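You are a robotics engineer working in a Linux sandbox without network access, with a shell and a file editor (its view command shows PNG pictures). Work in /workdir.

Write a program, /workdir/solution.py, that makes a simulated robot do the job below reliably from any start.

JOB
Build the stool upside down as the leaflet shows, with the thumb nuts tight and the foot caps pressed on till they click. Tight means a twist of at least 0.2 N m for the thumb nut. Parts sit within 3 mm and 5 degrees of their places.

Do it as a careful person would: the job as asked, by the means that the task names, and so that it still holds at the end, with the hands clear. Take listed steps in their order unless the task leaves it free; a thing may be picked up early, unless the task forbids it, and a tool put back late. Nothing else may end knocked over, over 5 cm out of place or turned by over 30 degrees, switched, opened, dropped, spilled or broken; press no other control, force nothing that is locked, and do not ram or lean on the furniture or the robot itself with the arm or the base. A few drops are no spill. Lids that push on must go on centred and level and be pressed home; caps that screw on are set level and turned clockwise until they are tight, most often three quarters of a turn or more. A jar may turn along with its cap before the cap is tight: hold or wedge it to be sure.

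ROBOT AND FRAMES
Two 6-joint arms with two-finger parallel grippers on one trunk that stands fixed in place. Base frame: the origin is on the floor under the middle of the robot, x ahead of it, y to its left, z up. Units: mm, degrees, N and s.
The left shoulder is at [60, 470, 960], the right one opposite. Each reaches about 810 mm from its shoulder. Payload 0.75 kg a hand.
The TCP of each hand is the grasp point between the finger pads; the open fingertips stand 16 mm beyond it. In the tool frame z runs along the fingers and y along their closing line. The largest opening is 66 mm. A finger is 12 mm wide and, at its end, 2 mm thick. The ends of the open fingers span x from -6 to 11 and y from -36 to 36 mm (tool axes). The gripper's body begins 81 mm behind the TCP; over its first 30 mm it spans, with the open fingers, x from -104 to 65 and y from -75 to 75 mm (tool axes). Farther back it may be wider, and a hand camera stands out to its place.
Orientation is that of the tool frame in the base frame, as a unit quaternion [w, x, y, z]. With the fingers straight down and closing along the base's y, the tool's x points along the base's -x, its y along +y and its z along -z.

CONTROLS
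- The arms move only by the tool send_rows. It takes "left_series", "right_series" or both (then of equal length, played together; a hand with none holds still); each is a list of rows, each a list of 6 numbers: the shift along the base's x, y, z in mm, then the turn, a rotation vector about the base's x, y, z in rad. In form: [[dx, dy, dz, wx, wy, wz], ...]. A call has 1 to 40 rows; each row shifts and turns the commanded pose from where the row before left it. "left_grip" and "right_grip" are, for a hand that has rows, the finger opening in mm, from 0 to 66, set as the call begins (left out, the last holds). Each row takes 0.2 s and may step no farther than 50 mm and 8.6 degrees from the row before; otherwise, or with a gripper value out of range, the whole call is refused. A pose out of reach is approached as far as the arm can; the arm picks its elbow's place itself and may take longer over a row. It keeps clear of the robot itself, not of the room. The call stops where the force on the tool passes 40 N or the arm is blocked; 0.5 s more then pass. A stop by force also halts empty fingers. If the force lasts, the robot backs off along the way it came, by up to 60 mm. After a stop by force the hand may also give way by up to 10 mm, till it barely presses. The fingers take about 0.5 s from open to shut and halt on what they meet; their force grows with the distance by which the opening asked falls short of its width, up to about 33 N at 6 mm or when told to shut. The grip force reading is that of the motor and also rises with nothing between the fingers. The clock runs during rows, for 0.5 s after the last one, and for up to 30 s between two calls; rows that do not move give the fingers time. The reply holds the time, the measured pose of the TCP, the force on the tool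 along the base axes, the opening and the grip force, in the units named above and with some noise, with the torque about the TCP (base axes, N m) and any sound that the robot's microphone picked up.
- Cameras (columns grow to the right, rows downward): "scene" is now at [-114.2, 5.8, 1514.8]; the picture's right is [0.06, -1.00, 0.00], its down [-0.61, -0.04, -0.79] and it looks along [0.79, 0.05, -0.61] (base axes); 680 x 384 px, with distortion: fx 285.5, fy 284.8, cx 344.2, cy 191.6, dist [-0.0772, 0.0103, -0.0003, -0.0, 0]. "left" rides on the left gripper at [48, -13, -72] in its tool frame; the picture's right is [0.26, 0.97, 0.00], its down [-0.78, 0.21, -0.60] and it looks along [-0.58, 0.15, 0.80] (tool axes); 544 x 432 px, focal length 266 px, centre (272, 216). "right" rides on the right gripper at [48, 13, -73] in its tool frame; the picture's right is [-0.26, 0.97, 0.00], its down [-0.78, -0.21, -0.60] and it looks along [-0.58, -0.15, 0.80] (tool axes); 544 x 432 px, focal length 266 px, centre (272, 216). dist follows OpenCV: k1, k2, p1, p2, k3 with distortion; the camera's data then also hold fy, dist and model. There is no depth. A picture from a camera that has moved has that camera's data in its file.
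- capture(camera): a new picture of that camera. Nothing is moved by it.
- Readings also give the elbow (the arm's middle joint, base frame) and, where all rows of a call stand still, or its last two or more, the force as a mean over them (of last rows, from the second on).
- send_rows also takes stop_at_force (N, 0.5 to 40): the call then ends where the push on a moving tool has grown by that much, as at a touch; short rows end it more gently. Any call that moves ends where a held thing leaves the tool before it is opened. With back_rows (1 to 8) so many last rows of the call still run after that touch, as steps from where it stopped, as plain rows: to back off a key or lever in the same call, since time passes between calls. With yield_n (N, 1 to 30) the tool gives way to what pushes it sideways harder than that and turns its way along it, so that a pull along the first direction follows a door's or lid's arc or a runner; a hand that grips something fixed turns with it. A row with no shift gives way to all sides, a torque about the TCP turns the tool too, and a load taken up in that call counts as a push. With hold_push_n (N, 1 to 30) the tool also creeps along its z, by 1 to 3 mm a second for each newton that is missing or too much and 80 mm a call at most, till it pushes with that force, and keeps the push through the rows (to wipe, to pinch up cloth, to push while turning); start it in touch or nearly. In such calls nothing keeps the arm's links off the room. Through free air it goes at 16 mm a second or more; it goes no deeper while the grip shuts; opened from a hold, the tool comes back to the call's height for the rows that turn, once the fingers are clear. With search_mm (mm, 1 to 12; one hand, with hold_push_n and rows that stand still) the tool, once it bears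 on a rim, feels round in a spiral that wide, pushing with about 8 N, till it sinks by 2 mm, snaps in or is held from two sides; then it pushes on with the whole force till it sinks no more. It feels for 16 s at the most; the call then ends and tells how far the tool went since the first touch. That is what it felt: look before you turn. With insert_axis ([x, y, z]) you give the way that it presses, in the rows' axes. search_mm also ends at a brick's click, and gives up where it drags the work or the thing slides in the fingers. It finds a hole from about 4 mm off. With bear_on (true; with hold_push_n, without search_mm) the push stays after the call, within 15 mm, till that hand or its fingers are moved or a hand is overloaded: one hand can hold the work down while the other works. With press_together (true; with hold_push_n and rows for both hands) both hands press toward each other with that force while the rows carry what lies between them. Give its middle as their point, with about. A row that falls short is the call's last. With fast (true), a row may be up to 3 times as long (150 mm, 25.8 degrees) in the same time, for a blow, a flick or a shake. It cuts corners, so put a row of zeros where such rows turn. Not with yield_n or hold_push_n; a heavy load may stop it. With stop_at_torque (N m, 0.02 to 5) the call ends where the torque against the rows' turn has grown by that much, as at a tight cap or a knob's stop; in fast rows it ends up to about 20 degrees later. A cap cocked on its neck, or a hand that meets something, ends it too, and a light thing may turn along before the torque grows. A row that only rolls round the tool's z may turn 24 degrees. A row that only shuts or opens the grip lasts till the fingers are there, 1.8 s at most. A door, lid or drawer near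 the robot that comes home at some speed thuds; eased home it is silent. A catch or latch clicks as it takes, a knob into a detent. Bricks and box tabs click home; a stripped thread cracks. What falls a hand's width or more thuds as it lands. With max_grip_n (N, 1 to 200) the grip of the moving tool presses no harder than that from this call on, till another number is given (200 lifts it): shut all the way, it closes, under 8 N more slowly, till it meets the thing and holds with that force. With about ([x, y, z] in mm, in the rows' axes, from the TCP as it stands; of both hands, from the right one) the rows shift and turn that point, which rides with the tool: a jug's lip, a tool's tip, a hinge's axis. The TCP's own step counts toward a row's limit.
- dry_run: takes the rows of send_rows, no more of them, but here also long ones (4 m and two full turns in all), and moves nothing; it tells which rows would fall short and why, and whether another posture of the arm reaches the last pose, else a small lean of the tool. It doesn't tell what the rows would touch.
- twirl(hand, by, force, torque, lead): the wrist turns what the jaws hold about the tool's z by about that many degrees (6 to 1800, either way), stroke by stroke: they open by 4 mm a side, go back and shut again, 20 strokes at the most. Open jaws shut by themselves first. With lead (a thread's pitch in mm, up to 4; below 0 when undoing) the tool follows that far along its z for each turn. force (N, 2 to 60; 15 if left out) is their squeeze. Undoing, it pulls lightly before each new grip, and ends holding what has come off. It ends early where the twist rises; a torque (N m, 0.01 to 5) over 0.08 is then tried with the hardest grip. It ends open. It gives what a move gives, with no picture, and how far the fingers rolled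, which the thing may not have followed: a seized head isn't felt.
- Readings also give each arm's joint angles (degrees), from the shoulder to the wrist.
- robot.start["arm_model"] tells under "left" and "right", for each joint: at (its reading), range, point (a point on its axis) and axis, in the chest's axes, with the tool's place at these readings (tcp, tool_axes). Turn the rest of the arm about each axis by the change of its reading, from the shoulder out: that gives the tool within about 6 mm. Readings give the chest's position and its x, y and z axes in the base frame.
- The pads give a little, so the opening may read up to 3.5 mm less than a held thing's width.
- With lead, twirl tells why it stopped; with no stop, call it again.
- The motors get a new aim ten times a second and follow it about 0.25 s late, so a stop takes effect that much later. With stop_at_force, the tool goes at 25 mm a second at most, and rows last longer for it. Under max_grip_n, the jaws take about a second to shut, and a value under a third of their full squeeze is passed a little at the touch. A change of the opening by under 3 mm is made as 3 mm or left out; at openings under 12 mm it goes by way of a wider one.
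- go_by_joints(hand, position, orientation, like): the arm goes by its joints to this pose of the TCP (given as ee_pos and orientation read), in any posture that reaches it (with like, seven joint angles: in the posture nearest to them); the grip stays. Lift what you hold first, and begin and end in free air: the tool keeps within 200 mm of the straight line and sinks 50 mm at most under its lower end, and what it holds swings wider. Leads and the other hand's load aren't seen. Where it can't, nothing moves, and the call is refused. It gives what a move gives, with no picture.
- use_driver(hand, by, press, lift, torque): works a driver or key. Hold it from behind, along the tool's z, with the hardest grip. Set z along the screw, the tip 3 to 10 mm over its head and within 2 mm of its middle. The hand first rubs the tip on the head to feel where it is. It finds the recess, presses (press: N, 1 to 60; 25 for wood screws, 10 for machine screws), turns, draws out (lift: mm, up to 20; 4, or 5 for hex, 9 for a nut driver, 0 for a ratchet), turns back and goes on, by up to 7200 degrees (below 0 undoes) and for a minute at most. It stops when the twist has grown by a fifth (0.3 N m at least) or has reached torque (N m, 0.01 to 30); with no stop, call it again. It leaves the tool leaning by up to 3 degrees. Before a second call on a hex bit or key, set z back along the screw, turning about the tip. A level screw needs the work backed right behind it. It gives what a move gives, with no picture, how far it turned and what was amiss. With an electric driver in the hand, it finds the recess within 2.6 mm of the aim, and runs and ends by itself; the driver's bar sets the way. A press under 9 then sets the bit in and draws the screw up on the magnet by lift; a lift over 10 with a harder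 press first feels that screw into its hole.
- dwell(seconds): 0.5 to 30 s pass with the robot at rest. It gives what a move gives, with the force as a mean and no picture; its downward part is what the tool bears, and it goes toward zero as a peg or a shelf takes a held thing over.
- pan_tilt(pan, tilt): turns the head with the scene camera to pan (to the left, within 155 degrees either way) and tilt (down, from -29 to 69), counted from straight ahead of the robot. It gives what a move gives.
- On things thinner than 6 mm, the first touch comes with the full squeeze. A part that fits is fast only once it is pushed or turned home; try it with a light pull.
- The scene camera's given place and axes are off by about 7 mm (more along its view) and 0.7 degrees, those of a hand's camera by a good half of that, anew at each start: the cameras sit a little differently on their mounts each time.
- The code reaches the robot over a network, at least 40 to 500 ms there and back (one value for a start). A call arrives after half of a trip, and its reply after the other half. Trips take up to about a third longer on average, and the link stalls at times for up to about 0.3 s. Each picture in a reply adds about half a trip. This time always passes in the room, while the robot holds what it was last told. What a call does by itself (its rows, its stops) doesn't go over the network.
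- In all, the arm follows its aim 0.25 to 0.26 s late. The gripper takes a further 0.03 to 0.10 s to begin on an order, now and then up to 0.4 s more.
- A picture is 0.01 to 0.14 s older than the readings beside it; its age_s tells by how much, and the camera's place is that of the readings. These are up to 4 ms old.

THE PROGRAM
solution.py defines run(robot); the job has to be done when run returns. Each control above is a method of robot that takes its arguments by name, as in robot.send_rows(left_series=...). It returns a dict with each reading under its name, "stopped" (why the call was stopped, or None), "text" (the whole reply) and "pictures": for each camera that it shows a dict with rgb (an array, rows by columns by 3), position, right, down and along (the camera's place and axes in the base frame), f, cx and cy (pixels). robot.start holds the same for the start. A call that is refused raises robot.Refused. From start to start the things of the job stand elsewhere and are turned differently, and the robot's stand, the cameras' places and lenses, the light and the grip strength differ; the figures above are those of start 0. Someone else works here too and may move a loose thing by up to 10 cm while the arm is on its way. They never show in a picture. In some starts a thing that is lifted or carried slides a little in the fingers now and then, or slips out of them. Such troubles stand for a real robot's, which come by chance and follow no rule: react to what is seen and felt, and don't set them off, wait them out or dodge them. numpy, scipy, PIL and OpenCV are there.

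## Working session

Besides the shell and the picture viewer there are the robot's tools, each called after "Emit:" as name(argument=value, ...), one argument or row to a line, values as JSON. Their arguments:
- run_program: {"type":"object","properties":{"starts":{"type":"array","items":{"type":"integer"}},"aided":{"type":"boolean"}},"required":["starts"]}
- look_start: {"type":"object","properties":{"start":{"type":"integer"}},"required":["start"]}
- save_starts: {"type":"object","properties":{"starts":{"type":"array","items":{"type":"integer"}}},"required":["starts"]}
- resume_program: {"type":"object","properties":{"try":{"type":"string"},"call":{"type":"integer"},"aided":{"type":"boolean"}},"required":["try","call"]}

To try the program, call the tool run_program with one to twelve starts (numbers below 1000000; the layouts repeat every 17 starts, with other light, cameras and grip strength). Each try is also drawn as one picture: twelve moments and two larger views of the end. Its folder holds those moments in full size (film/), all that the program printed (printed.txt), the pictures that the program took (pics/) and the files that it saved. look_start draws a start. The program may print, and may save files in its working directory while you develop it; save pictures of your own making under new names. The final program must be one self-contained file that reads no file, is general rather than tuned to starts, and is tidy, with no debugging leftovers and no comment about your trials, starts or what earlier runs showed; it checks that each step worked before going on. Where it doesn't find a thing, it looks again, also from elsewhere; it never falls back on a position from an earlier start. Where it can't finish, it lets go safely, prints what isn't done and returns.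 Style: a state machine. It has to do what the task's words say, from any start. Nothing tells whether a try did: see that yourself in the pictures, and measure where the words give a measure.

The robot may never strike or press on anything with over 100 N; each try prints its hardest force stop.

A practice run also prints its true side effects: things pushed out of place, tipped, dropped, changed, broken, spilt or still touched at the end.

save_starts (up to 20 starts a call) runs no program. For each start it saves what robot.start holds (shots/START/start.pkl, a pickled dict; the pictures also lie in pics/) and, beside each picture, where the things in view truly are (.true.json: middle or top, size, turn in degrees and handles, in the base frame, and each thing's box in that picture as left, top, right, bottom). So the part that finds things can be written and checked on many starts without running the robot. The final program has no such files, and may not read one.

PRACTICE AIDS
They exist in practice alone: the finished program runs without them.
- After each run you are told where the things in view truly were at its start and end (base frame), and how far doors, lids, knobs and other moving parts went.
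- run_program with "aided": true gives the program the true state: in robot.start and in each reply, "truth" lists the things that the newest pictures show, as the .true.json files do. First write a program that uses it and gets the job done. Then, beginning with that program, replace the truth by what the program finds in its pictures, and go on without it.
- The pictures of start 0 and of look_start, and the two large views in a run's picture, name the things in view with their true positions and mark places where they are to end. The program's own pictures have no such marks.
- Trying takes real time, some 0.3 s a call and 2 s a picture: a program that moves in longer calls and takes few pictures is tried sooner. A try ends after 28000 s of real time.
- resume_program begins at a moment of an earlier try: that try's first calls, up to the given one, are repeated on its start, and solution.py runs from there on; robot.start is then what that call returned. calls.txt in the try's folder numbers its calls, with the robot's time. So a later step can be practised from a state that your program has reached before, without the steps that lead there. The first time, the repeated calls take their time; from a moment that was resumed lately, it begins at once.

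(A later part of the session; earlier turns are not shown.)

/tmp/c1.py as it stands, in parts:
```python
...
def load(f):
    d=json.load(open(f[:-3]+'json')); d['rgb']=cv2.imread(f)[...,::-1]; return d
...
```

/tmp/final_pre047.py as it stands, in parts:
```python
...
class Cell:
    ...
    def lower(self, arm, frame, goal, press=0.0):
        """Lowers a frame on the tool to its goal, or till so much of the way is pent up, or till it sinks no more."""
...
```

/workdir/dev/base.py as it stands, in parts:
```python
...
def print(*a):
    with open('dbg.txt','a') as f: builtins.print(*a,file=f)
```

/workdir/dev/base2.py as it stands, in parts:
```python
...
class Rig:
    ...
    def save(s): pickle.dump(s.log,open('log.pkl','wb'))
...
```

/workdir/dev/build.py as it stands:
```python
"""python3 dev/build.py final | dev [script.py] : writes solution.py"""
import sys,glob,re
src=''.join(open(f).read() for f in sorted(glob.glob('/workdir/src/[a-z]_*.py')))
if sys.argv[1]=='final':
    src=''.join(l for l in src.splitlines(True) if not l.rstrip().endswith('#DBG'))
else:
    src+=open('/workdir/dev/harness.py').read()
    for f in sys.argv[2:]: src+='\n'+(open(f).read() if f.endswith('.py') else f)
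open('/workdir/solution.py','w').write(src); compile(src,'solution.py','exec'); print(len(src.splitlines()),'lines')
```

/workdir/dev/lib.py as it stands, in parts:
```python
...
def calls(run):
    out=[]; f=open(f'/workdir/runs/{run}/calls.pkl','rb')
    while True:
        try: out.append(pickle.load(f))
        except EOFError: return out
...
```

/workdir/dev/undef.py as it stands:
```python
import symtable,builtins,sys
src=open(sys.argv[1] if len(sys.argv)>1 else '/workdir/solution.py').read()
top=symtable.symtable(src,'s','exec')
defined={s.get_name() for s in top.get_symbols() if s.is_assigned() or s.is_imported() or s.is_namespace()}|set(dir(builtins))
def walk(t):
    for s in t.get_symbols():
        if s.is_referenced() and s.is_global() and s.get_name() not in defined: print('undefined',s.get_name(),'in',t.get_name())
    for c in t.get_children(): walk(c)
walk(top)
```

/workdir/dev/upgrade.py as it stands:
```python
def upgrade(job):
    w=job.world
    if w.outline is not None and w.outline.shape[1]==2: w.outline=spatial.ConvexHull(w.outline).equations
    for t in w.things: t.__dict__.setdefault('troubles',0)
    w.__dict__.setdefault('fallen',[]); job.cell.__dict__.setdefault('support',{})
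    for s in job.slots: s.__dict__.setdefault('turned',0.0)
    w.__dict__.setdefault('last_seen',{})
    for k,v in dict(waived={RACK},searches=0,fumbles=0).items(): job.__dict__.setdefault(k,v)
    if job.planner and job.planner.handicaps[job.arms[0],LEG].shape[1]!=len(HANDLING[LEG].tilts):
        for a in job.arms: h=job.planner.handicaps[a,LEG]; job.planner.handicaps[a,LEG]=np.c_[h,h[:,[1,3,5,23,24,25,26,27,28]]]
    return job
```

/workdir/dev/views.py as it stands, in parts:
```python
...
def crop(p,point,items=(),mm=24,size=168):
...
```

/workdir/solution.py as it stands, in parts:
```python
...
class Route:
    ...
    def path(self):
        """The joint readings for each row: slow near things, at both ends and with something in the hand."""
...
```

Emit:
run_program(
  starts=[289,290,291,292],
)

```text
start 289: the program ran to its end; ended at 3335 s after 1649 calls; force stops 0; side effects: none; picture: runs/047_start289/film.png
truly, at the start (base frame, mm): stool seat middle [608.0, 68.0, 761.0], turned 87.0 degrees; tie strap middle [506.0, 343.0, 756.0], turned -67.0 degrees; tie strap middle [556.0, 364.0, 756.0], turned -67.0 degrees; gold stool leg middle [711.0, 535.0, 829.0], turned -58.0 degrees; washer middle [478.0, -139.0, 759.0], turned -97.0 degrees; gold stool leg middle [774.0, 348.0, 829.0], turned -116.0 degrees; washer middle [471.0, -188.0, 759.0], turned -97.0 degrees; gold stool leg middle [702.0, -210.0, 829.0], turned -89.0 degrees; washer middle [465.0, -238.0, 759.0], turned -97.0 degrees; gold stool leg middle [556.0, -425.0, 829.0], turned 10.0 degrees; washer middle [459.0, -288.0, 759.0], turned -97.0 degrees; thumb nut middle [405.0, -148.0, 748.0], turned 112.0 degrees; foot cap middle [557.0, 498.0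, 752.0], turned -13.0 degrees; thumb nut middle [711.0, -331.0, 748.0], turned -57.0 degrees; foot cap middle [407.0, 220.0, 752.0], turned 173.0 degrees; thumb nut middle [394.0, -389.0, 748.0], turned 20.0 degrees
truly, at the end (base frame, mm): stool seat middle [421.0, 51.0, 761.0], turned 88.0 degrees; tie strap middle [491.0, 48.0, 767.0], turned -92.0 degrees; tie strap middle [351.0, 53.0, 767.0], turned -92.0 degrees; gold stool leg middle [339.0, 139.0, 851.0], turned -92.0 degrees; gold stool leg middle [509.0, 133.0, 851.0], turned 178.0 degrees; washer middle [487.0, -22.0, 771.0], turned -57.0 degrees; gold stool leg middle [502.0, -37.0, 851.0], turned 88.0 degrees; washer middle [354.0, 124.0, 771.0], turned -13.0 degrees; gold stool leg middle [333.0, -29.0, 851.0], turned -2.0 degrees; washer middle [348.0, -15.0, 771.0], turned -10.0 degrees; thumb nut middle [348.0, -16.0, 780.0], turned 173.0 degrees; foot cap middle [551.0, 172.0, 934.0], turned -2.0 degrees; thumb nut middle [354.0, 124.0, 780.0], turned -41.0 degrees; foot cap middle [300.0, 181.0, 934.0], turned -92.0 degrees; thumb nut middle [488.0, -21.0, 780.0], turned -82.0 degrees; foot cap middle [291.0, -68.0, 934.0], turned 178.0 degrees
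Setback in FIT: the strap does not go on.
The stool is built. The nuts bore 0.23, 0.23, 0.34, 0.23 N m.

start 290: the program ran to its end; ended at 2014 s after 1228 calls; force stops 0; side effects: none; picture: runs/047_start290/film.png
truly, at the start (base frame, mm): stool seat middle [430.0, 100.0, 761.0], turned -92.0 degrees; tie strap middle [401.0, 426.0, 756.0], turned -95.0 degrees; tie strap middle [454.0, 421.0, 756.0], turned -95.0 degrees; gold stool leg middle [566.0, 465.0, 829.0], turned 180.0 degrees; washer middle [392.0, -147.0, 759.0], turned -88.0 degrees; gold stool leg middle [553.0, 346.0, 829.0], turned -173.0 degrees; washer middle [393.0, -197.0, 759.0], turned -88.0 degrees; gold stool leg middle [597.0, -149.0, 829.0], turned 164.0 degrees; washer middle [395.0, -247.0, 759.0], turned -88.0 degrees; gold stool leg middle [570.0, -346.0, 829.0], turned -119.0 degrees; washer middle [396.0, -297.0, 759.0], turned -88.0 degrees; thumb nut middle [465.0, -172.0, 748.0], turned 127.0 degrees; foot cap middle [284.0, 501.0, 752.0], turned 104.0 degrees; thumb nut middle [275.0, -314.0, 748.0], turned -163.0 degrees; foot cap middle [513.0, 571.0, 752.0], turned -122.0 degrees; thumb nut middle [273.0, -149.0, 748.0], turned 141.0 degrees
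truly, at the end (base frame, mm): stool seat middle [413.0, 77.0, 761.0], turned -91.0 degrees; tie strap middle [343.0, 78.0, 767.0], turned -91.0 degrees; tie strap middle [483.0, 75.0, 767.0], turned 89.0 degrees; gold stool leg middle [499.0, 161.0, 851.0], turned 179.0 degrees; washer middle [344.0, 148.0, 771.0], turned 153.0 degrees; gold stool leg middle [331.0, 164.0, 851.0], turned -91.0 degrees; gold stool leg middle [495.0, -9.0, 851.0], turned 89.0 degrees; washer middle [341.0, 8.0, 771.0], turned -1.0 degrees; gold stool leg middle [326.0, -6.0, 851.0], turned -1.0 degrees; washer middle [481.0, 5.0, 771.0], turned 29.0 degrees; thumb nut middle [484.0, 146.0, 780.0], turned -165.0 degrees; foot cap middle [285.0, -45.0, 934.0], turned 179.0 degrees; thumb nut middle [341.0, 9.0, 780.0], turned -112.0 degrees; foot cap middle [540.0, 200.0, 934.0], turned -1.0 degrees; thumb nut middle [344.0, 149.0, 780.0], turned 159.0 degrees; foot cap middle [291.0, 205.0, 934.0], turned 89.0 degrees
Setback in PICK: the cap is not where it was.
The stool is built. The nuts bore 0.31, 0.33, 0.34, 0.28 N m.

start 291: the program ran to its end; ended at 2288 s after 1402 calls; force stops 0; side effects: none; picture: runs/047_start291/film.png
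truly, at the start (base frame, mm): stool seat middle [550.0, 50.0, 761.0], turned -90.0 degrees; tie strap middle [449.0, 361.0, 756.0], turned -94.0 degrees; tie strap middle [503.0, 357.0, 756.0], turned -94.0 degrees; gold stool leg middle [616.0, 389.0, 829.0], turned -12.0 degrees; washer middle [465.0, -163.0, 759.0], turned -76.0 degrees; gold stool leg middle [858.0, 382.0, 829.0], turned -16.0 degrees; washer middle [477.0, -211.0, 759.0], turned -76.0 degrees; gold stool leg middle [699.0, -192.0, 829.0], turned -38.0 degrees; washer middle [489.0, -260.0, 759.0], turned -76.0 degrees; gold stool leg middle [697.0, -372.0, 829.0], turned -175.0 degrees; thumb nut middle [388.0, -309.0, 748.0], turned 63.0 degrees; foot cap middle [472.0, 543.0, 752.0], turned -18.0 degrees; thumb nut middle [402.0, -408.0, 748.0], turned -42.0 degrees; foot cap middle [390.0, 284.0, 752.0], turned -146.0 degrees; thumb nut middle [511.0, -366.0, 748.0], turned 1.0 degrees; foot cap middle [384.0, 232.0, 752.0], turned 47.0 degrees
truly, at the end (base frame, mm): stool seat middle [432.0, 2.0, 761.0], turned -89.0 degrees; tie strap middle [363.0, 0.0, 767.0], turned 91.0 degrees; tie strap middle [503.0, 3.0, 767.0], turned -89.0 degrees; gold stool leg middle [345.0, 85.0, 851.0], turned -90.0 degrees; gold stool leg middle [515.0, 89.0, 851.0], turned -179.0 degrees; gold stool leg middle [350.0, -85.0, 851.0], turned 1.0 degrees; gold stool leg middle [519.0, -81.0, 851.0], turned 91.0 degrees; thumb nut middle [361.0, 70.0, 780.0], turned -161.0 degrees; foot cap middle [554.0, 129.0, 934.0], turned 91.0 degrees; thumb nut middle [364.0, -70.0, 780.0], turned -70.0 degrees; foot cap middle [305.0, 125.0, 934.0], turned -179.0 degrees; thumb nut middle [504.0, -67.0,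 780.0], turned -144.0 degrees; foot cap middle [311.0, -126.0, 934.0], turned 92.0 degrees; thumb nut middle [501.0, 73.0, 780.0], turned 178.0 degrees; foot cap middle [560.0, -121.0, 934.0], turned 91.0 degrees; strap rest middle [476.0, 359.0, 747.0], turned -94.0 degrees
Setback in FIT: the stool is not where it was.
Setback in PICK: missed the leg.
Setback in SET_DOWN: out of reach.
Setback in SET_DOWN: out of reach.
Setback in SET_DOWN: out of reach.
Setback in PICK: stopped in row 10 (left hand): the held thing left the tool; the commanded pose is now the measured one.
Setback in PICK: the washer has slipped in the fingers.
The stool is built. The nuts bore 0.25, 0.27, 0.30, 0.25 N m.

start 292: the program ran to its end; ended at 1824 s after 1136 calls; force stops 0; side effects: none; picture: runs/047_start292/film.png
truly, at the start (base frame, mm): stool seat middle [430.0, 37.0, 761.0], turned -87.0 degrees; tie strap middle [382.0, 334.0, 756.0], turned -89.0 degrees; tie strap middle [436.0, 335.0, 756.0], turned -89.0 degrees; gold stool leg middle [522.0, 309.0, 829.0], turned 175.0 degrees; washer middle [390.0, -175.0, 759.0], turned -90.0 degrees; gold stool leg middle [681.0, 507.0, 829.0], turned -47.0 degrees; washer middle [390.0, -225.0, 759.0], turned -90.0 degrees; gold stool leg middle [641.0, -288.0, 829.0], turned -15.0 degrees; washer middle [390.0, -275.0, 759.0], turned -90.0 degrees; gold stool leg middle [490.0, -310.0, 829.0], turned 36.0 degrees; washer middle [390.0, -325.0, 759.0], turned -90.0 degrees; thumb nut middle [440.0, -426.0, 748.0], turned 72.0 degrees; foot cap middle [349.0, 544.0, 752.0], turned -31.0 degrees; thumb nut middle [451.0, -176.0, 748.0], turned -174.0 degrees; foot cap middle [460.0, 475.0, 752.0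], turned 128.0 degrees; thumb nut middle [355.0, -388.0, 748.0], turned 109.0 degrees
truly, at the end (base frame, mm): stool seat middle [412.0, 13.0, 761.0], turned -91.0 degrees; tie strap middle [343.0, 13.0, 767.0], turned -91.0 degrees; tie strap middle [483.0, 12.0, 767.0], turned -91.0 degrees; gold stool leg middle [329.0, 100.0, 851.0], turned -91.0 degrees; washer middle [484.0, 83.0, 771.0], turned -125.0 degrees; gold stool leg middle [498.0, 98.0, 851.0], turned -180.0 degrees; gold stool leg middle [496.0, -73.0, 851.0], turned 89.0 degrees; gold stool leg middle [326.0, -71.0, 851.0], turned -1.0 degrees; washer middle [482.0, -58.0, 771.0], turned 104.0 degrees; thumb nut middle [342.0, -56.0, 780.0], turned 40.0 degrees; foot cap middle [285.0, -110.0, 934.0], turned 0.0 degrees; thumb nut middle [483.0, 82.0, 780.0], turned -97.0 degrees; foot cap middle [290.0, 141.0, 934.0], turned 89.0 degrees; thumb nut middle [482.0, -58.0, 780.0], turned -21.0 degrees; foot cap middle [538.0, 138.0, 934.0], turned 0.0 degrees; thumb nut middle [343.0, 84.0, 780.0], turned 65.0 degrees
Setback in PICK: the leg is not where it was.
Setback in FIT: stopped in row 13 (left hand): the held thing left the tool; the commanded pose is now the measured one.
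The stool is built. The nuts bore 0.24, 0.28, 0.29, 0.31 N m.
```

```bash
cd /workdir; for s in 289 290 291 292; do echo == $s; ls -l --time-style=full-iso runs/047_start$s/printed.txt runs/047_start$s/film.png | awk '{print $7,$9}'; grep -c BUG runs/047_start$s/dbg.txt; grep "washer contrast" runs/047_start$s/dbg.txt | tr '\n' ' ' | cut -c1-400; echo; done; uptime; nproc
```

```text
== 289
00:00:00.000000000 runs/047_start289/film.png
16:01:33.388845349 runs/047_start289/printed.txt
0
 704 1316.7   washer contrast 0.84  754 1392.6   washer contrast 0.77  815 1502.1   washer contrast 0.80  875 1618.1   washer contrast 0.98 

== 290
00:00:00.000000000 runs/047_start290/film.png
15:12:27.816721109 runs/047_start290/printed.txt
0
 436  606.2   washer contrast 0.78  466  640.4   washer contrast 0.93  514  717.2   washer contrast 0.89  575  810.9   washer contrast 0.84 

== 291
00:00:00.000000000 runs/047_start291/film.png
15:19:57.865428352 runs/047_start291/printed.txt
0
 565  886.7   washer contrast 0.90  589  919.9   washer contrast 0.80  631  974.2   washer contrast 0.79  704 1077.9   washer contrast 0.89 

== 292
00:00:00.000000000 runs/047_start292/film.png
15:11:50.820719549 runs/047_start292/printed.txt
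0
 301  418.7   washer contrast 0.89  326  450.6   washer contrast 0.78  350  485.2   washer contrast 0.85  462  650.3   washer contrast 0.86 

 16:04:13 up 23:15,  0 users,  load average: 0.07, 0.05, 0.01
2
```

View /workdir/runs/047_start291/film.png

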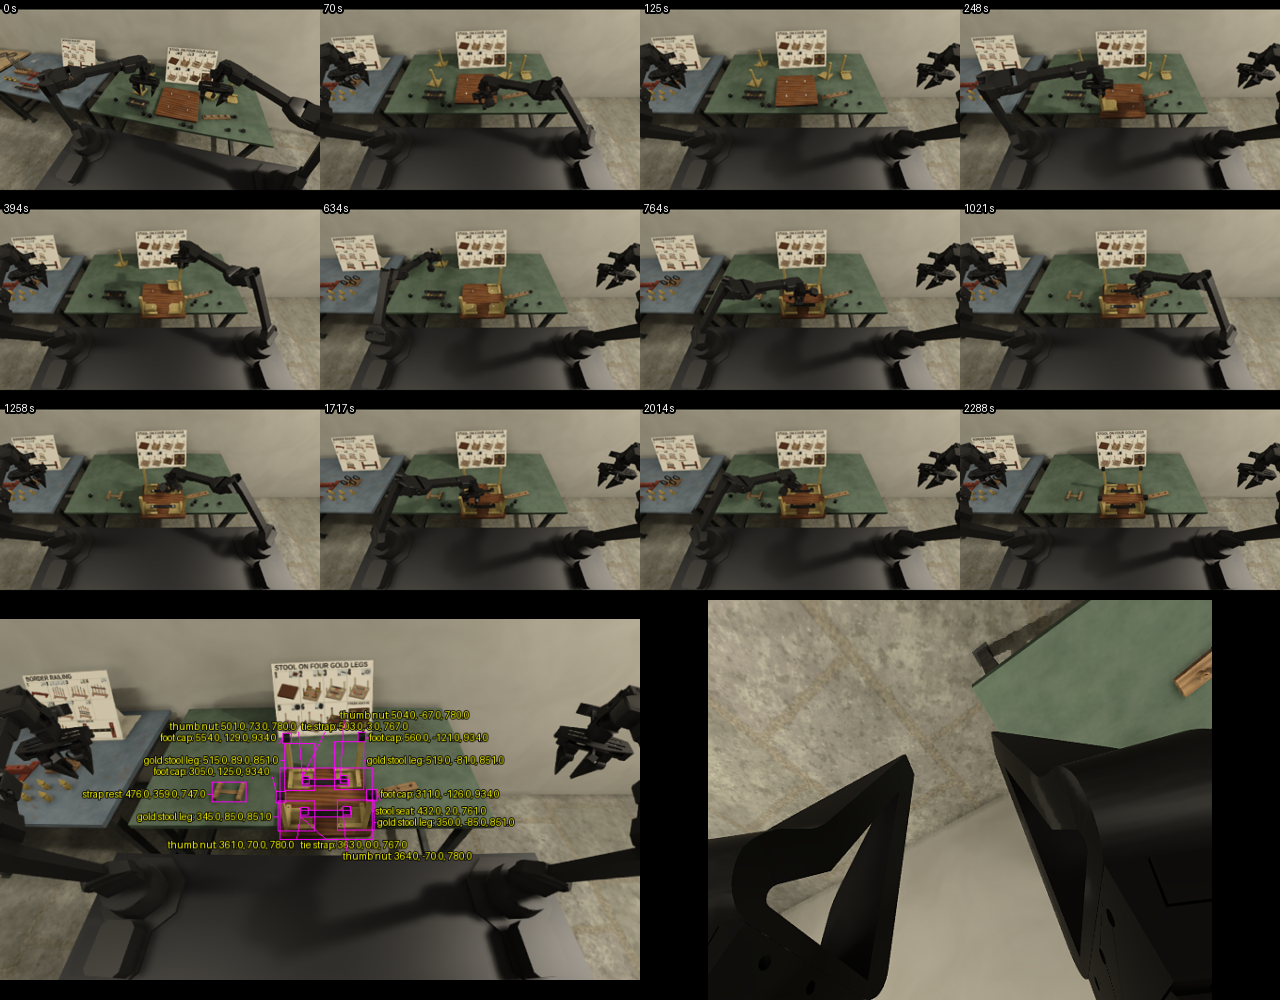

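```bash
cd /workdir; cp solution.py /tmp/dev_047.py; python3 dev/build.py final && python3 dev/undef.py; cmp solution.py /tmp/final_pre047.py && echo same-as-prebuilt; grep -nE "dbg|DBG|open\(|pickle|truth|save_|RESUME|STOP_AT|\.last\b" solution.py | head; echo ---; cat dev/rep.py; echo ---; sed -n '/^class Tap/,/^def resume/p' /tmp/dev_047.py | head -70; ls runs/047_start292 | head -20; python3 - <<'E'
from PIL import Image
ims=[Image.open(f'/workdir/runs/047_start{s}/film.png').crop((130,640,560,890)).resize((860,500)) for s in (289,290,292,291)]
o=Image.new('RGB',(1720,1000))
for k,i in enumerate(ims): o.paste(i,(860*(k%2),500*(k//2)))
o.save('/tmp/ends.png')
E
ls runs/047_start292/film | tail -4
```

```text
3040 lines
same-as-prebuilt
---
exec(open('/workdir/dev/lib.py').read())
import time; WARY=False
class Run:
    def __init__(s,run):
        s.run=run; s.C=calls(run); s.by={c:(n,kw,r) for c,n,kw,r in s.C}
        fs=[f for f in sorted(glob.glob(f'/workdir/runs/{run}/pics/*.json'),key=lambda f:int(os.path.basename(f).split('_')[0])) if not os.path.basename(f).startswith('000')]
        s.f=dict(zip([c for c,n,kw,r in s.C if n=='capture'],fs)); s.log=open(f'/workdir/runs/{run}/dbg.txt').read().splitlines()
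    def pic(s,c):
        d=json.load(open(s.f[c])); d['rgb']=cv2.imread(s.f[c][:-4]+'png')[...,::-1]; return d
    def states(s,name): return [int(l.split()[0]) for l in s.log if '=== '+name in l]
    def play(s,job,c0,looks=1):
        """feeds recorded replies after call c0 till so many hand looks are made"""
        c=c0
        while looks:
            c+=1
            if c not in s.by: continue
            n,kw,r=s.by[c]
            if n=='capture':
                if kw['camera']=='scene': continue
                arm=next(a for a in job.arms if a.name==kw['camera']); d=s.pic(c)
                job.cell.robot=type('R',(),dict(capture=lambda self,camera:{'pictures':{camera:d}}))()
                job.cell.look(arm,wary=WARY); looks-=1
            elif n!='dry_run': job.cell.take_in(r)
        return c
---
class Tap:
    def __init__(s,robot):
        s._r=robot; s.start=robot.start; s.Refused=robot.Refused; pickle.dump(robot.start,open('start.pkl','wb'))
    def __getattr__(s,name):
        if name.startswith('_'): raise AttributeError(name)
        f=getattr(s._r,name)
        def call(**kw):
            try: r=f(**kw)
            except s.Refused as e: _S.calls+=1; dbg('    >> REFUSED',name,e); raise
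            _S.calls+=1; _S.now=r.get('time',_S.now)
            if r.get('truth'): _S.truth=r['truth']
            keep={k:v for k,v in r.items() if k!='pictures'}
            if name=='capture': keep['pictures']={c:{k:(cv2.imencode('.png',v)[1] if k=='rgb' and KEEP_PICS else None if k=='rgb' else v) for k,v in d.items()} for c,d in r['pictures'].items()}
            with open('calls.pkl','ab') as fh: pickle.dump((_S.calls,name,kw,keep),fh)
            if name not in('capture','dry_run') and extra(r): dbg('    >>',name,extra(r))
            return r
        return call
KEEP_PICS=False
class _P(pickle.Pickler):
    def persistent_id(s,o):
        if isinstance(o,Tap): return ('robot',)
        if isinstance(o,type) and globals().get(o.__name__) is o and not o.__module__.startswith(('scipy','numpy')): return ('g',o.__name__)
        if isinstance(o,enum.Enum): return ('e',type(o).__name__,o.name)
        if isinstance(o,Kind): return ('g',next(k for k,v in globals().items() if v is o))
def save_state(obj,tag=''):
    os.makedirs('states',exist_ok=True)
    obj.cell.picture=None
    with open('states/%d.pkl'%_S.calls,'wb') as f: _P(f).dump((_S.calls,_S.now,obj))
    dbg('===',tag,'cpu %.0f'%time.process_time(),time.strftime('%H:%M:%S'))
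    if STOP_AT and STOP_AT(obj): obj.state=State.GIVE_UP; obj.give_up=lambda:State.GIVE_UP
def save_views(job,thing,pictures,point):
    os.makedirs('views',exist_ok=True); job.cell.picture=None
    pics=[(p.rgb.astype('uint8'),p.f,p.centre,p.pose,p.cast,p.blocked) for p in pictures]
    with open('views/%d.pkl'%_S.calls,'wb') as f: _P(f).dump((job,thing,pics,point,_S.truth))
def load_state(path,robot):
    class U(pickle.Unpickler):
        def persistent_load(s,i): return robot if i[0]=='robot' else globals()[i[1]] if i[0]=='g' else globals()[i[1]][i[2]]
    _S.calls,_S.now,obj=U(open(path,'rb')).load(); return obj
def resume(robot):
calls.pkl
calls.txt
dbg.txt
film
film.png
looks
pics
printed.txt
solution.py
start.pkl
states
views
08_1011s.png
09_1251s.png
10_1545s.png
11_1824s.png
```

```bash
cd /workdir; cat > /tmp/replay_final.py <<'E'
import sys, pickle, glob, os, time, cv2, numpy as np, importlib.util
run=sys.argv[1]; limit=float(sys.argv[2]); d=f'/workdir/runs/{run}'
C=[]
with open(d+'/calls.pkl','rb') as fh:
    while True:
        try: C.append(pickle.load(fh))
        except EOFError: break
fs=[f for f in sorted(glob.glob(d+'/pics/*.png'),key=lambda f:int(os.path.basename(f).split('_')[0])) if not os.path.basename(f).startswith('000')]
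pic=dict(zip([c for c,n,kw,r in C if n=='capture'],fs))
spec=importlib.util.spec_from_file_location('sol','/workdir/solution.py'); sol=importlib.util.module_from_spec(spec); spec.loader.exec_module(sol)
t0=time.time()
def end(msg): print(run,msg,'| matched',R.k,'of',len(C),'calls, worst diff %.3g, %.0f s'%(R.worst,time.time()-t0),flush=True); os._exit(0)
class R:
    k=0; worst=0.0
    class Refused(Exception): pass
    start=pickle.load(open(d+'/start.pkl','rb'))
    def __getattr__(s,name):
        def call(**kw):
            if time.time()-t0>limit: end('time limit')
            c,n,kw0,r=C[R.k]
            if n!=name or set(kw)!=set(kw0): end(f'DIVERGED at {c}: {name} vs {n}')
            for key in kw:
                if isinstance(kw[key],str):
                    if kw[key]!=kw0[key]: end(f'DIVERGED at {c} {key}')
                else:
                    a,b=np.array(kw[key],float),np.array(kw0[key],float)
                    if a.shape!=b.shape or abs(a-b).max()>0.5: end(f'DIVERGED at {c} {key}')
                    R.worst=max(R.worst,abs(a-b).max())
            R.k+=1; r=dict(r); r.setdefault('pictures',{})
            if n=='capture': r['pictures'][kw['camera']]['rgb']=np.ascontiguousarray(cv2.imread(pic[c])[...,::-1])
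            return r
        return call
sol.run(R()); end('ran to its end')
E
export OMP_NUM_THREADS=1 OPENBLAS_NUM_THREADS=1; (timeout 250 python3 /tmp/replay_final.py 047_start292 235 2>&1 | tail -5) & (timeout 250 python3 /tmp/replay_final.py 047_start290 235 2>&1 | tail -5) ; wait
```

```text
Setback in PICK: the leg is not where it was.
Setback in FIT: stopped in row 13 (left hand): the held thing left the tool; the commanded pose is now the measured one.
The stool is built. The nuts bore 0.24, 0.28, 0.29, 0.31 N m.
047_start292 ran to its end | matched 1136 of 1136 calls, worst diff 0, 99 s
Setback in PICK: the cap is not where it was.
The stool is built. The nuts bore 0.31, 0.33, 0.34, 0.28 N m.
047_start290 ran to its end | matched 1228 of 1228 calls, worst diff 0, 104 s
```

View /tmp/ends.png

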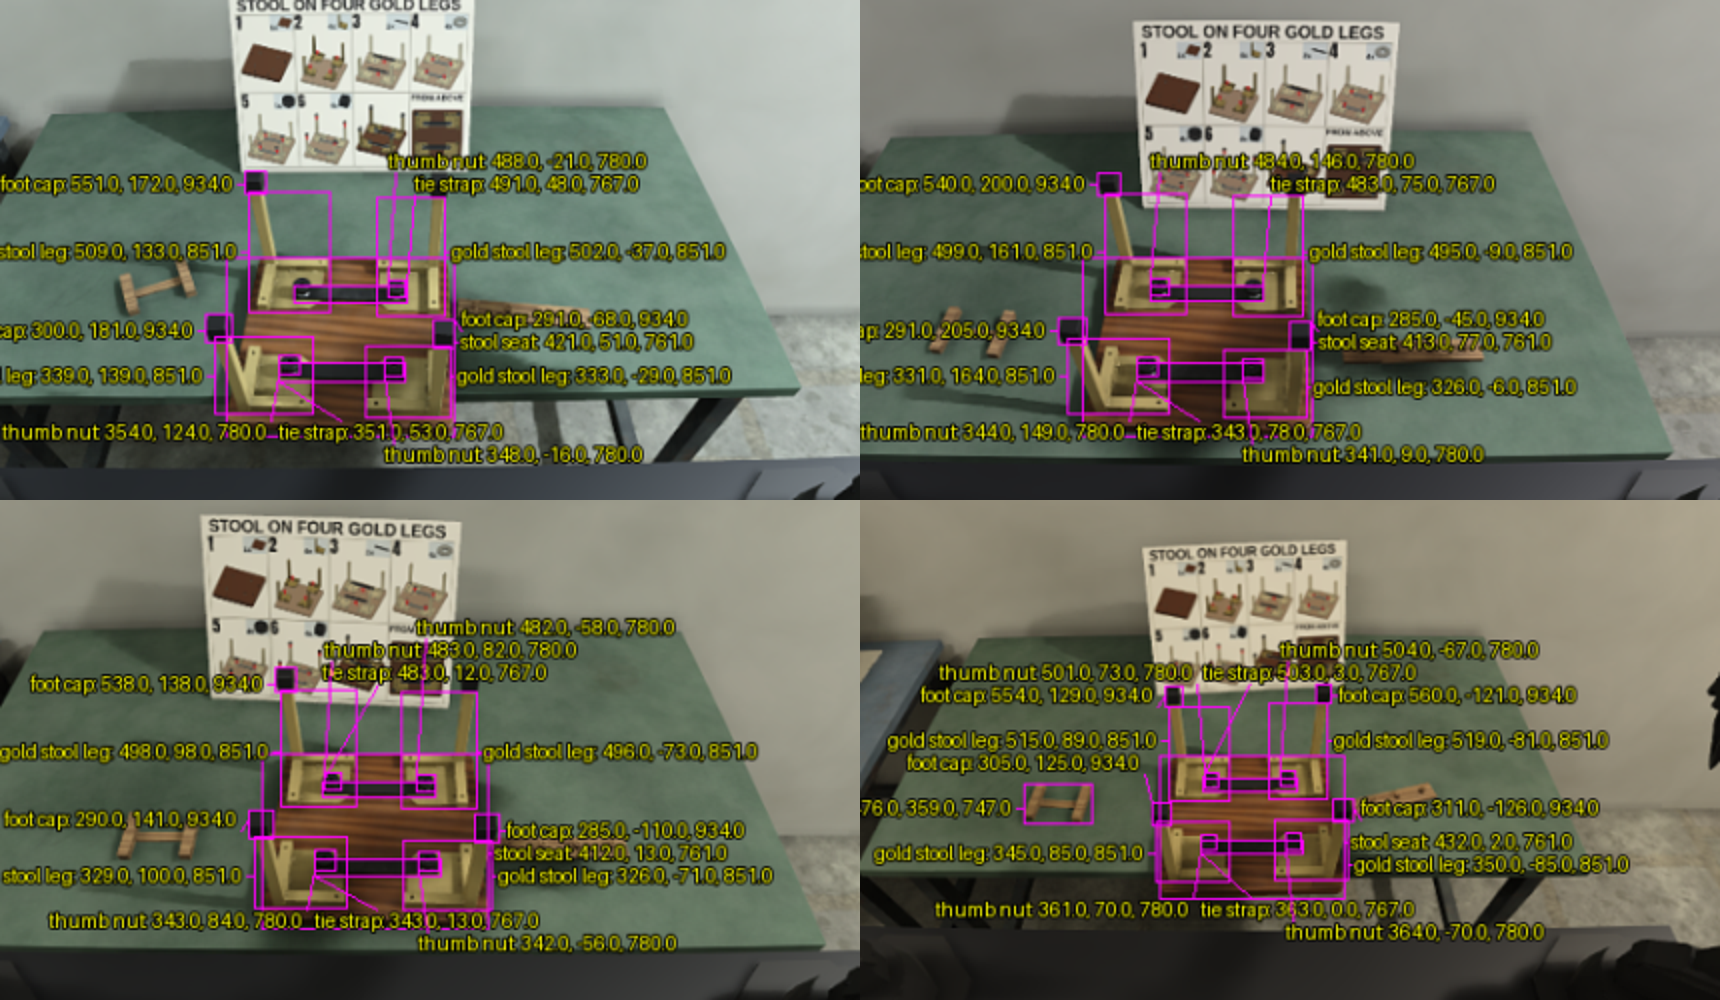

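```bash
cd /workdir; export OMP_NUM_THREADS=1 OPENBLAS_NUM_THREADS=1; (timeout 215 python3 /tmp/replay_final.py 047_start289 200 2>&1 | tail -1) & (timeout 215 python3 /tmp/replay_final.py 047_start291 200 2>&1 | tail -1) &
python3 - <<'E'
from PIL import Image
import glob,pickle
o=Image.new('RGB',(1600,1200))
for k,s in enumerate((289,290,292,291)):
    i=Image.open(sorted(glob.glob(f'/workdir/runs/047_start{s}/film/*.png'))[-1]).convert('RGB'); w,h=i.size
    o.paste(i.crop((int(w*.38),int(h*.2),int(w*.62),int(h*.65))).resize((570,600),Image.LANCZOS),(800*(k%2),600*(k//2)))
    n=[]
    with open(f'/workdir/runs/047_start{s}/calls.pkl','rb') as fh:
        while True:
            try: c,nm,kw,r=pickle.load(fh)
            except EOFError: break
            t=r.get('text','').lower()
            for w_ in ('click','thud','crack'):
                if w_ in t: n.append((w_,c))
    print(s,n)
o.save('/tmp/ends2.png')
E
for s in 291 292; do grep -B4 -A3 "UPSET.*left the tool" runs/047_start$s/dbg.txt | cut -c1-150 | grep -v "^--"; grep -B400 "UPSET.*left the tool" runs/047_start$s/dbg.txt | grep " PICK " | grep -v UPSET | tail -1; done
echo; for d in runs/045_start*; do echo $d $(tail -1 $d/printed.txt | cut -c1-70); done; wait
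```

```text
289 []
290 []
292 []
291 []
 398  633.7   gripped leg 15.8 [-0.45 -0.3   0.81 -0.15  0.08 -0.3 ]
 399  635.9   follow l 7 miss [-0.04  0.67 -0.84  0.21 -0.18 -0.03] F [14.1 -1.2 -3.7]
 400  635.9   look l [0. 0. 0. 0. 0. 0.] leg 0.94 | held 0.943127962085308 [10.16 -0.41 15.69 -0.1   7.58  0.3 ]
 401  639.0     >> send_rows ['stopped in row 10 (left hand): the held thing left the tool; the commanded pose is now the measured one']
 402  639.8 UPSET PICK Upset('stopped in row 10 (left hand): the held thing left the tool; the commanded pose is now the measured one') 
 402  639.8 === REGROUP cpu 72 14:35:45
 405  644.3   follow l 7 miss [-0.01 -0.15  0.23 -0.34 -0.22  0.59] F [ 0.1  0.4 -2.3]
 406  644.3   look l [0. 0. 0. 0. 0. 0.] 
 387  608.4 PICK leg [821.97 349.9  738.87] left cost 41.4 tilt 60 to [675.14 403.81 738.95] spot
 385  540.2   look l [ 0.31 -0.19  0.16 -0.02  0.08  0.02] seat 0.65 leg 0.75 leg 0.65 stra 0.50 stra 0.21 wash 0.91 leg 0.61 | held 0.905660377358490
 385  540.2 === FIT cpu 61 14:36:22
 385  540.2   route l to [480.43  95.16 823.86] q [-43.  50.  57.   1.  74. 150.] length 374 least gap 26.4
 386  544.4     >> send_rows ['stopped in row 13 (left hand): the held thing left the tool; the commanded pose is now the measured one']
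 387  545.2 UPSET FIT Upset('stopped in row 13 (left hand): the held thing left the tool; the commanded pose is now the measured one') 
 387  545.2 === REGROUP cpu 61 14:36:27
 390  549.5   follow l 7 miss [-0.01 -0.37  0.42 -0.07 -0.39  0.13] F [-0.2  0.1 -2.9]
 391  549.5   look l [ 0.44 -0.17  0.14  0.03  0.06  0.06] seat 0.76 leg 0.70 leg 0.66 leg 0.60 stra 0.55 stra 0.34 nut 0.62 wash 0.74 leg 0.98
 372  519.4 PICK washer [297.92  18.37 760.58] left cost 0.6 tilt 0 to [484.54  94.16 768.94] slot

runs/045_start272 The stool is built. The nuts bore 0.23, 0.26, 0.31, 0.32 N m.
runs/045_start273 The stool is built. The nuts bore 0.40, 0.27, 0.23, 0.24 N m.
runs/045_start274 Not done: washer, nut, nut, nut, nut, cap, cap, cap, cap.
runs/045_start276 Not done: strap, washer, washer, washer, washer, nut, nut, nut, nut, c
runs/045_start277 Not done: nut, cap, cap, cap, cap.
runs/045_start279 The stool is built. The nuts bore 0.23, 0.23, 0.23, 0.30 N m.
runs/045_start282 The stool is built. The nuts bore 0.27, 0.24, 0.23, 0.23 N m.
runs/045_start283 The stool is built. The nuts bore 0.24, 0.38, 0.23, 0.35 N m.
runs/045_start284 Not done: strap, washer, washer, washer, washer, nut, nut, nut, nut, c
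runs/045_start285 The stool is built. The nuts bore 0.23, 0.29, 0.26, 0.27 N m.
runs/045_start286 The stool is built. The nuts bore 0.38, 0.26, 0.27, 0.23 N m.
runs/045_start287 The stool is built. The nuts bore 0.23, 0.23, 0.23, 0.37 N m.
047_start289 ran to its end | matched 1649 of 1649 calls, worst diff 0, 139 s
047_start291 ran to its end | matched 1402 of 1402 calls, worst diff 0, 155 s
```

View /tmp/ends2.png

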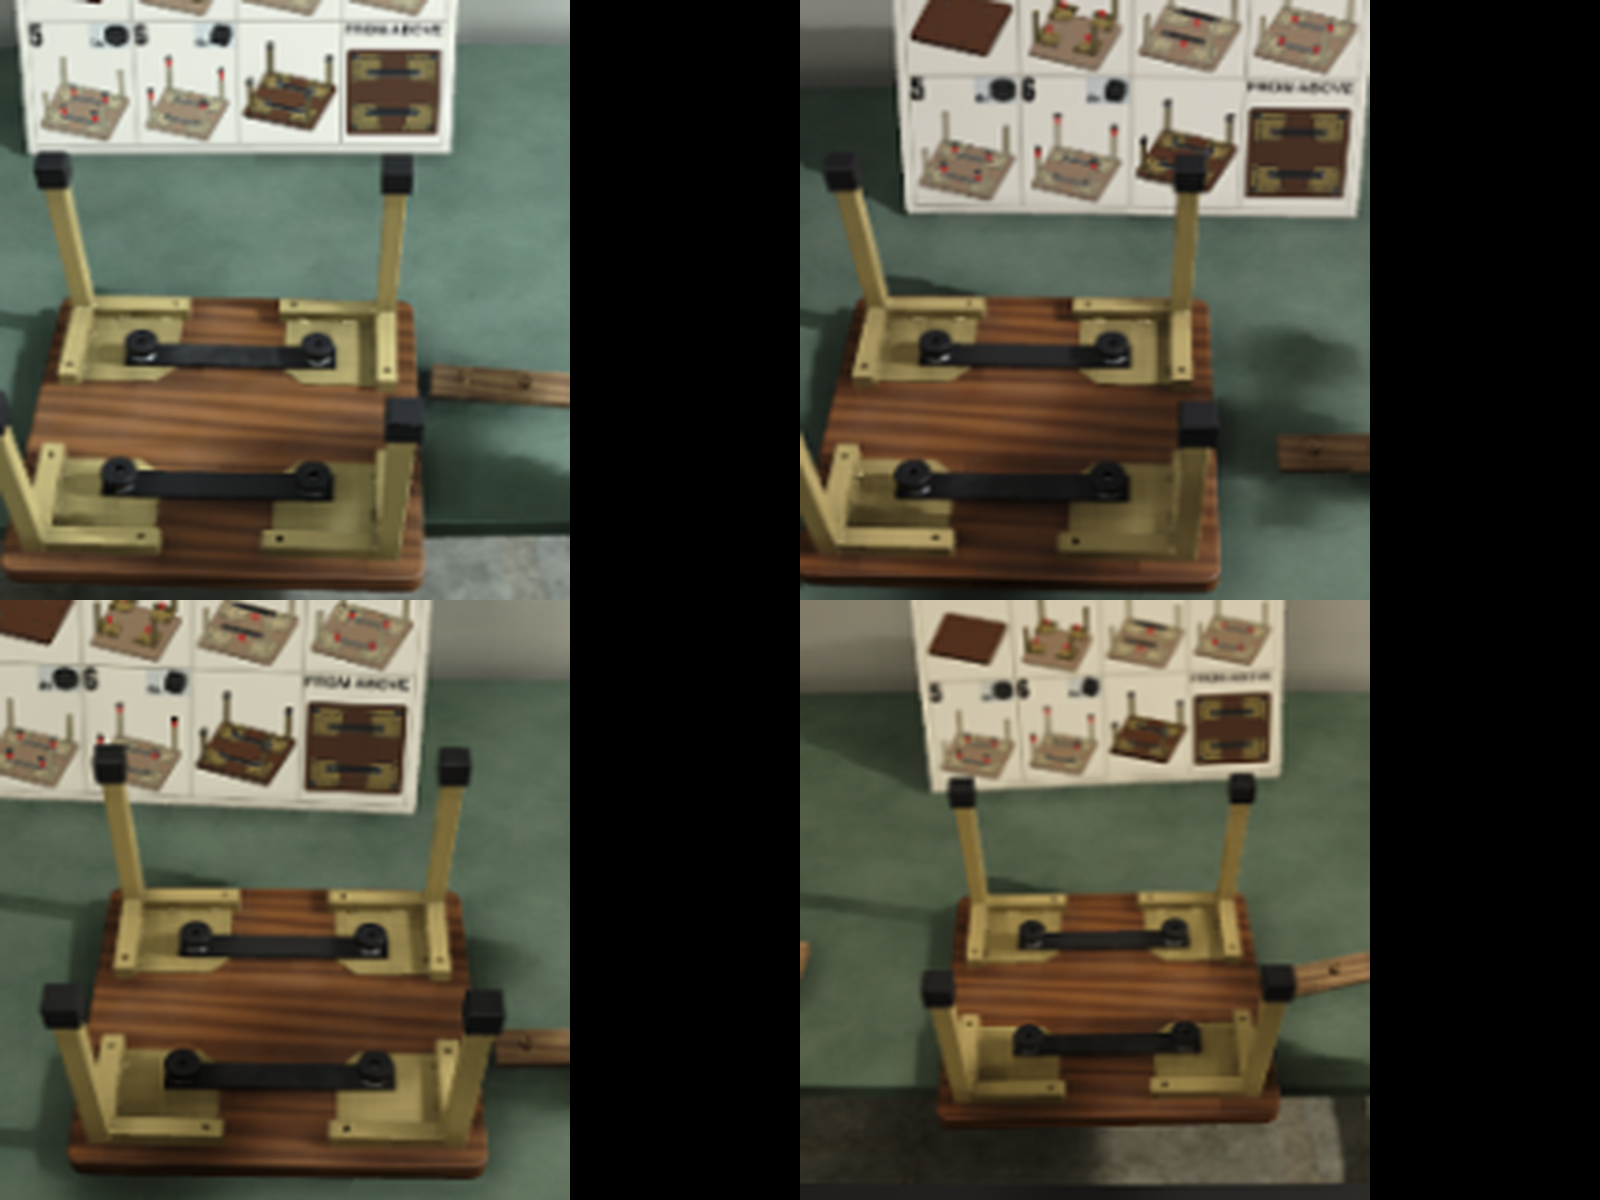

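```bash
cd /workdir; grep -n -A4 "def heard_click" solution.py; grep -n "self.heard" solution.py | head -5; for s in 289 290 291 292; do echo == $s; grep "  pushed" runs/047_start$s/dbg.txt | cut -c1-170 | tail -5; grep ">> " runs/047_start$s/dbg.txt | grep -iE "sound|heard|click|snap|tick|microphone" | cut -c1-150 | tail -6; grep -c "=== PRESS" runs/047_start$s/dbg.txt; done; cmp solution.py /tmp/final_pre047.py && echo final-in-place
```

```text
1783:    def heard_click(self):
1784-        return "snap" in self.heard or "click" in self.heard
1785-
1786-    def aim_anew(self, arm, q=None):
1787-        """Sets the arm's command outright, by default so that it rests where it is."""
1775:        self.head, self.heard, self.picture, self.support = None, "", None, {}
1780:        self.heard += "".join(line for line in reply["text"].splitlines() if line.startswith("heard"))
1784:        return "snap" in self.heard or "click" in self.heard
== 289
1517 3048.4     >> send_rows ['the left tool went since the first touch: [0.4, -0.1, -1.3]', 'heard: snap', 'stopped in row 3 (left hand): it sank and
1544 3100.6     >> send_rows ['the left tool went since the first touch: [0.3, 0.0, -1.1]', 'heard: snap', 'stopped in row 3 (left hand): it sank and 
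1570 3157.8     >> send_rows ['the left tool went since the first touch: [0.2, -0.1, -1.9]', 'heard: snap', 'stopped in row 3 (left hand): it sank and
1643 3317.9     >> send_rows ['the right tool went since the first touch: [-0.6, -0.5, -1.8]', 'heard: snap', 'stopped in row 3 (right hand): it sank 
0
== 290
1111 1820.6     >> send_rows ['the left tool went since the first touch: [-0.3, 0.3, -1.3]', 'heard: snap', 'stopped in row 3 (left hand): it sank and
1141 1862.1     >> send_rows ['the left tool went since the first touch: [0.1, 0.3, -0.9]', 'heard: snap', 'stopped in row 3 (left hand): it sank and 
1171 1910.1     >> send_rows ['the left tool went since the first touch: [-0.4, 0.7, -1.4]', 'heard: snap', 'stopped in row 3 (left hand): it sank and
1221 1999.5     >> send_rows ['the right tool went since the first touch: [-0.4, -0.1, -1.9]', 'heard: snap', 'stopped in row 3 (right hand): it sank 
0
== 291
1311 2125.1     >> send_rows ['the left tool went since the first touch: [0.3, -0.2, -1.0]', 'heard: snap', 'stopped in row 3 (left hand): it sank and
1340 2177.0     >> send_rows ['the right tool went since the first touch: [-0.5, -0.7, -2.2]', 'heard: snap', 'stopped in row 3 (right hand): it sank 
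1372 2234.1     >> send_rows ['the left tool went since the first touch: [-0.5, 0.1, -1.5]', 'heard: snap', 'stopped in row 3 (left hand): it sank and
1396 2278.2     >> send_rows ['the left tool went since the first touch: [-0.1, 0.5, -1.7]', 'heard: snap', 'stopped in row 3 (left hand): it sank and
0
== 292
1131 1812.8   pushed 12 [ 0.4  0.9 15. ] [ 542.95 -110.72  932.09] heard: snap
1006 1611.4     >> send_rows ['the left tool went since the first touch: [-0.5, 0.3, -1.6]', 'heard: snap', 'stopped in row 3 (left hand): it sank and
1045 1677.9     >> send_rows ['the left tool went since the first touch: [0.3, 0.0, -0.9]', 'heard: snap', 'stopped in row 3 (left hand): it sank and 
1072 1723.5     >> send_rows ['the left tool went since the first touch: [0.2, 0.2, -1.8]', 'heard: snap', 'stopped in row 3 (left hand): it sank and 
1131 1812.8     >> send_rows ['heard: snap']
0
final-in-place
```

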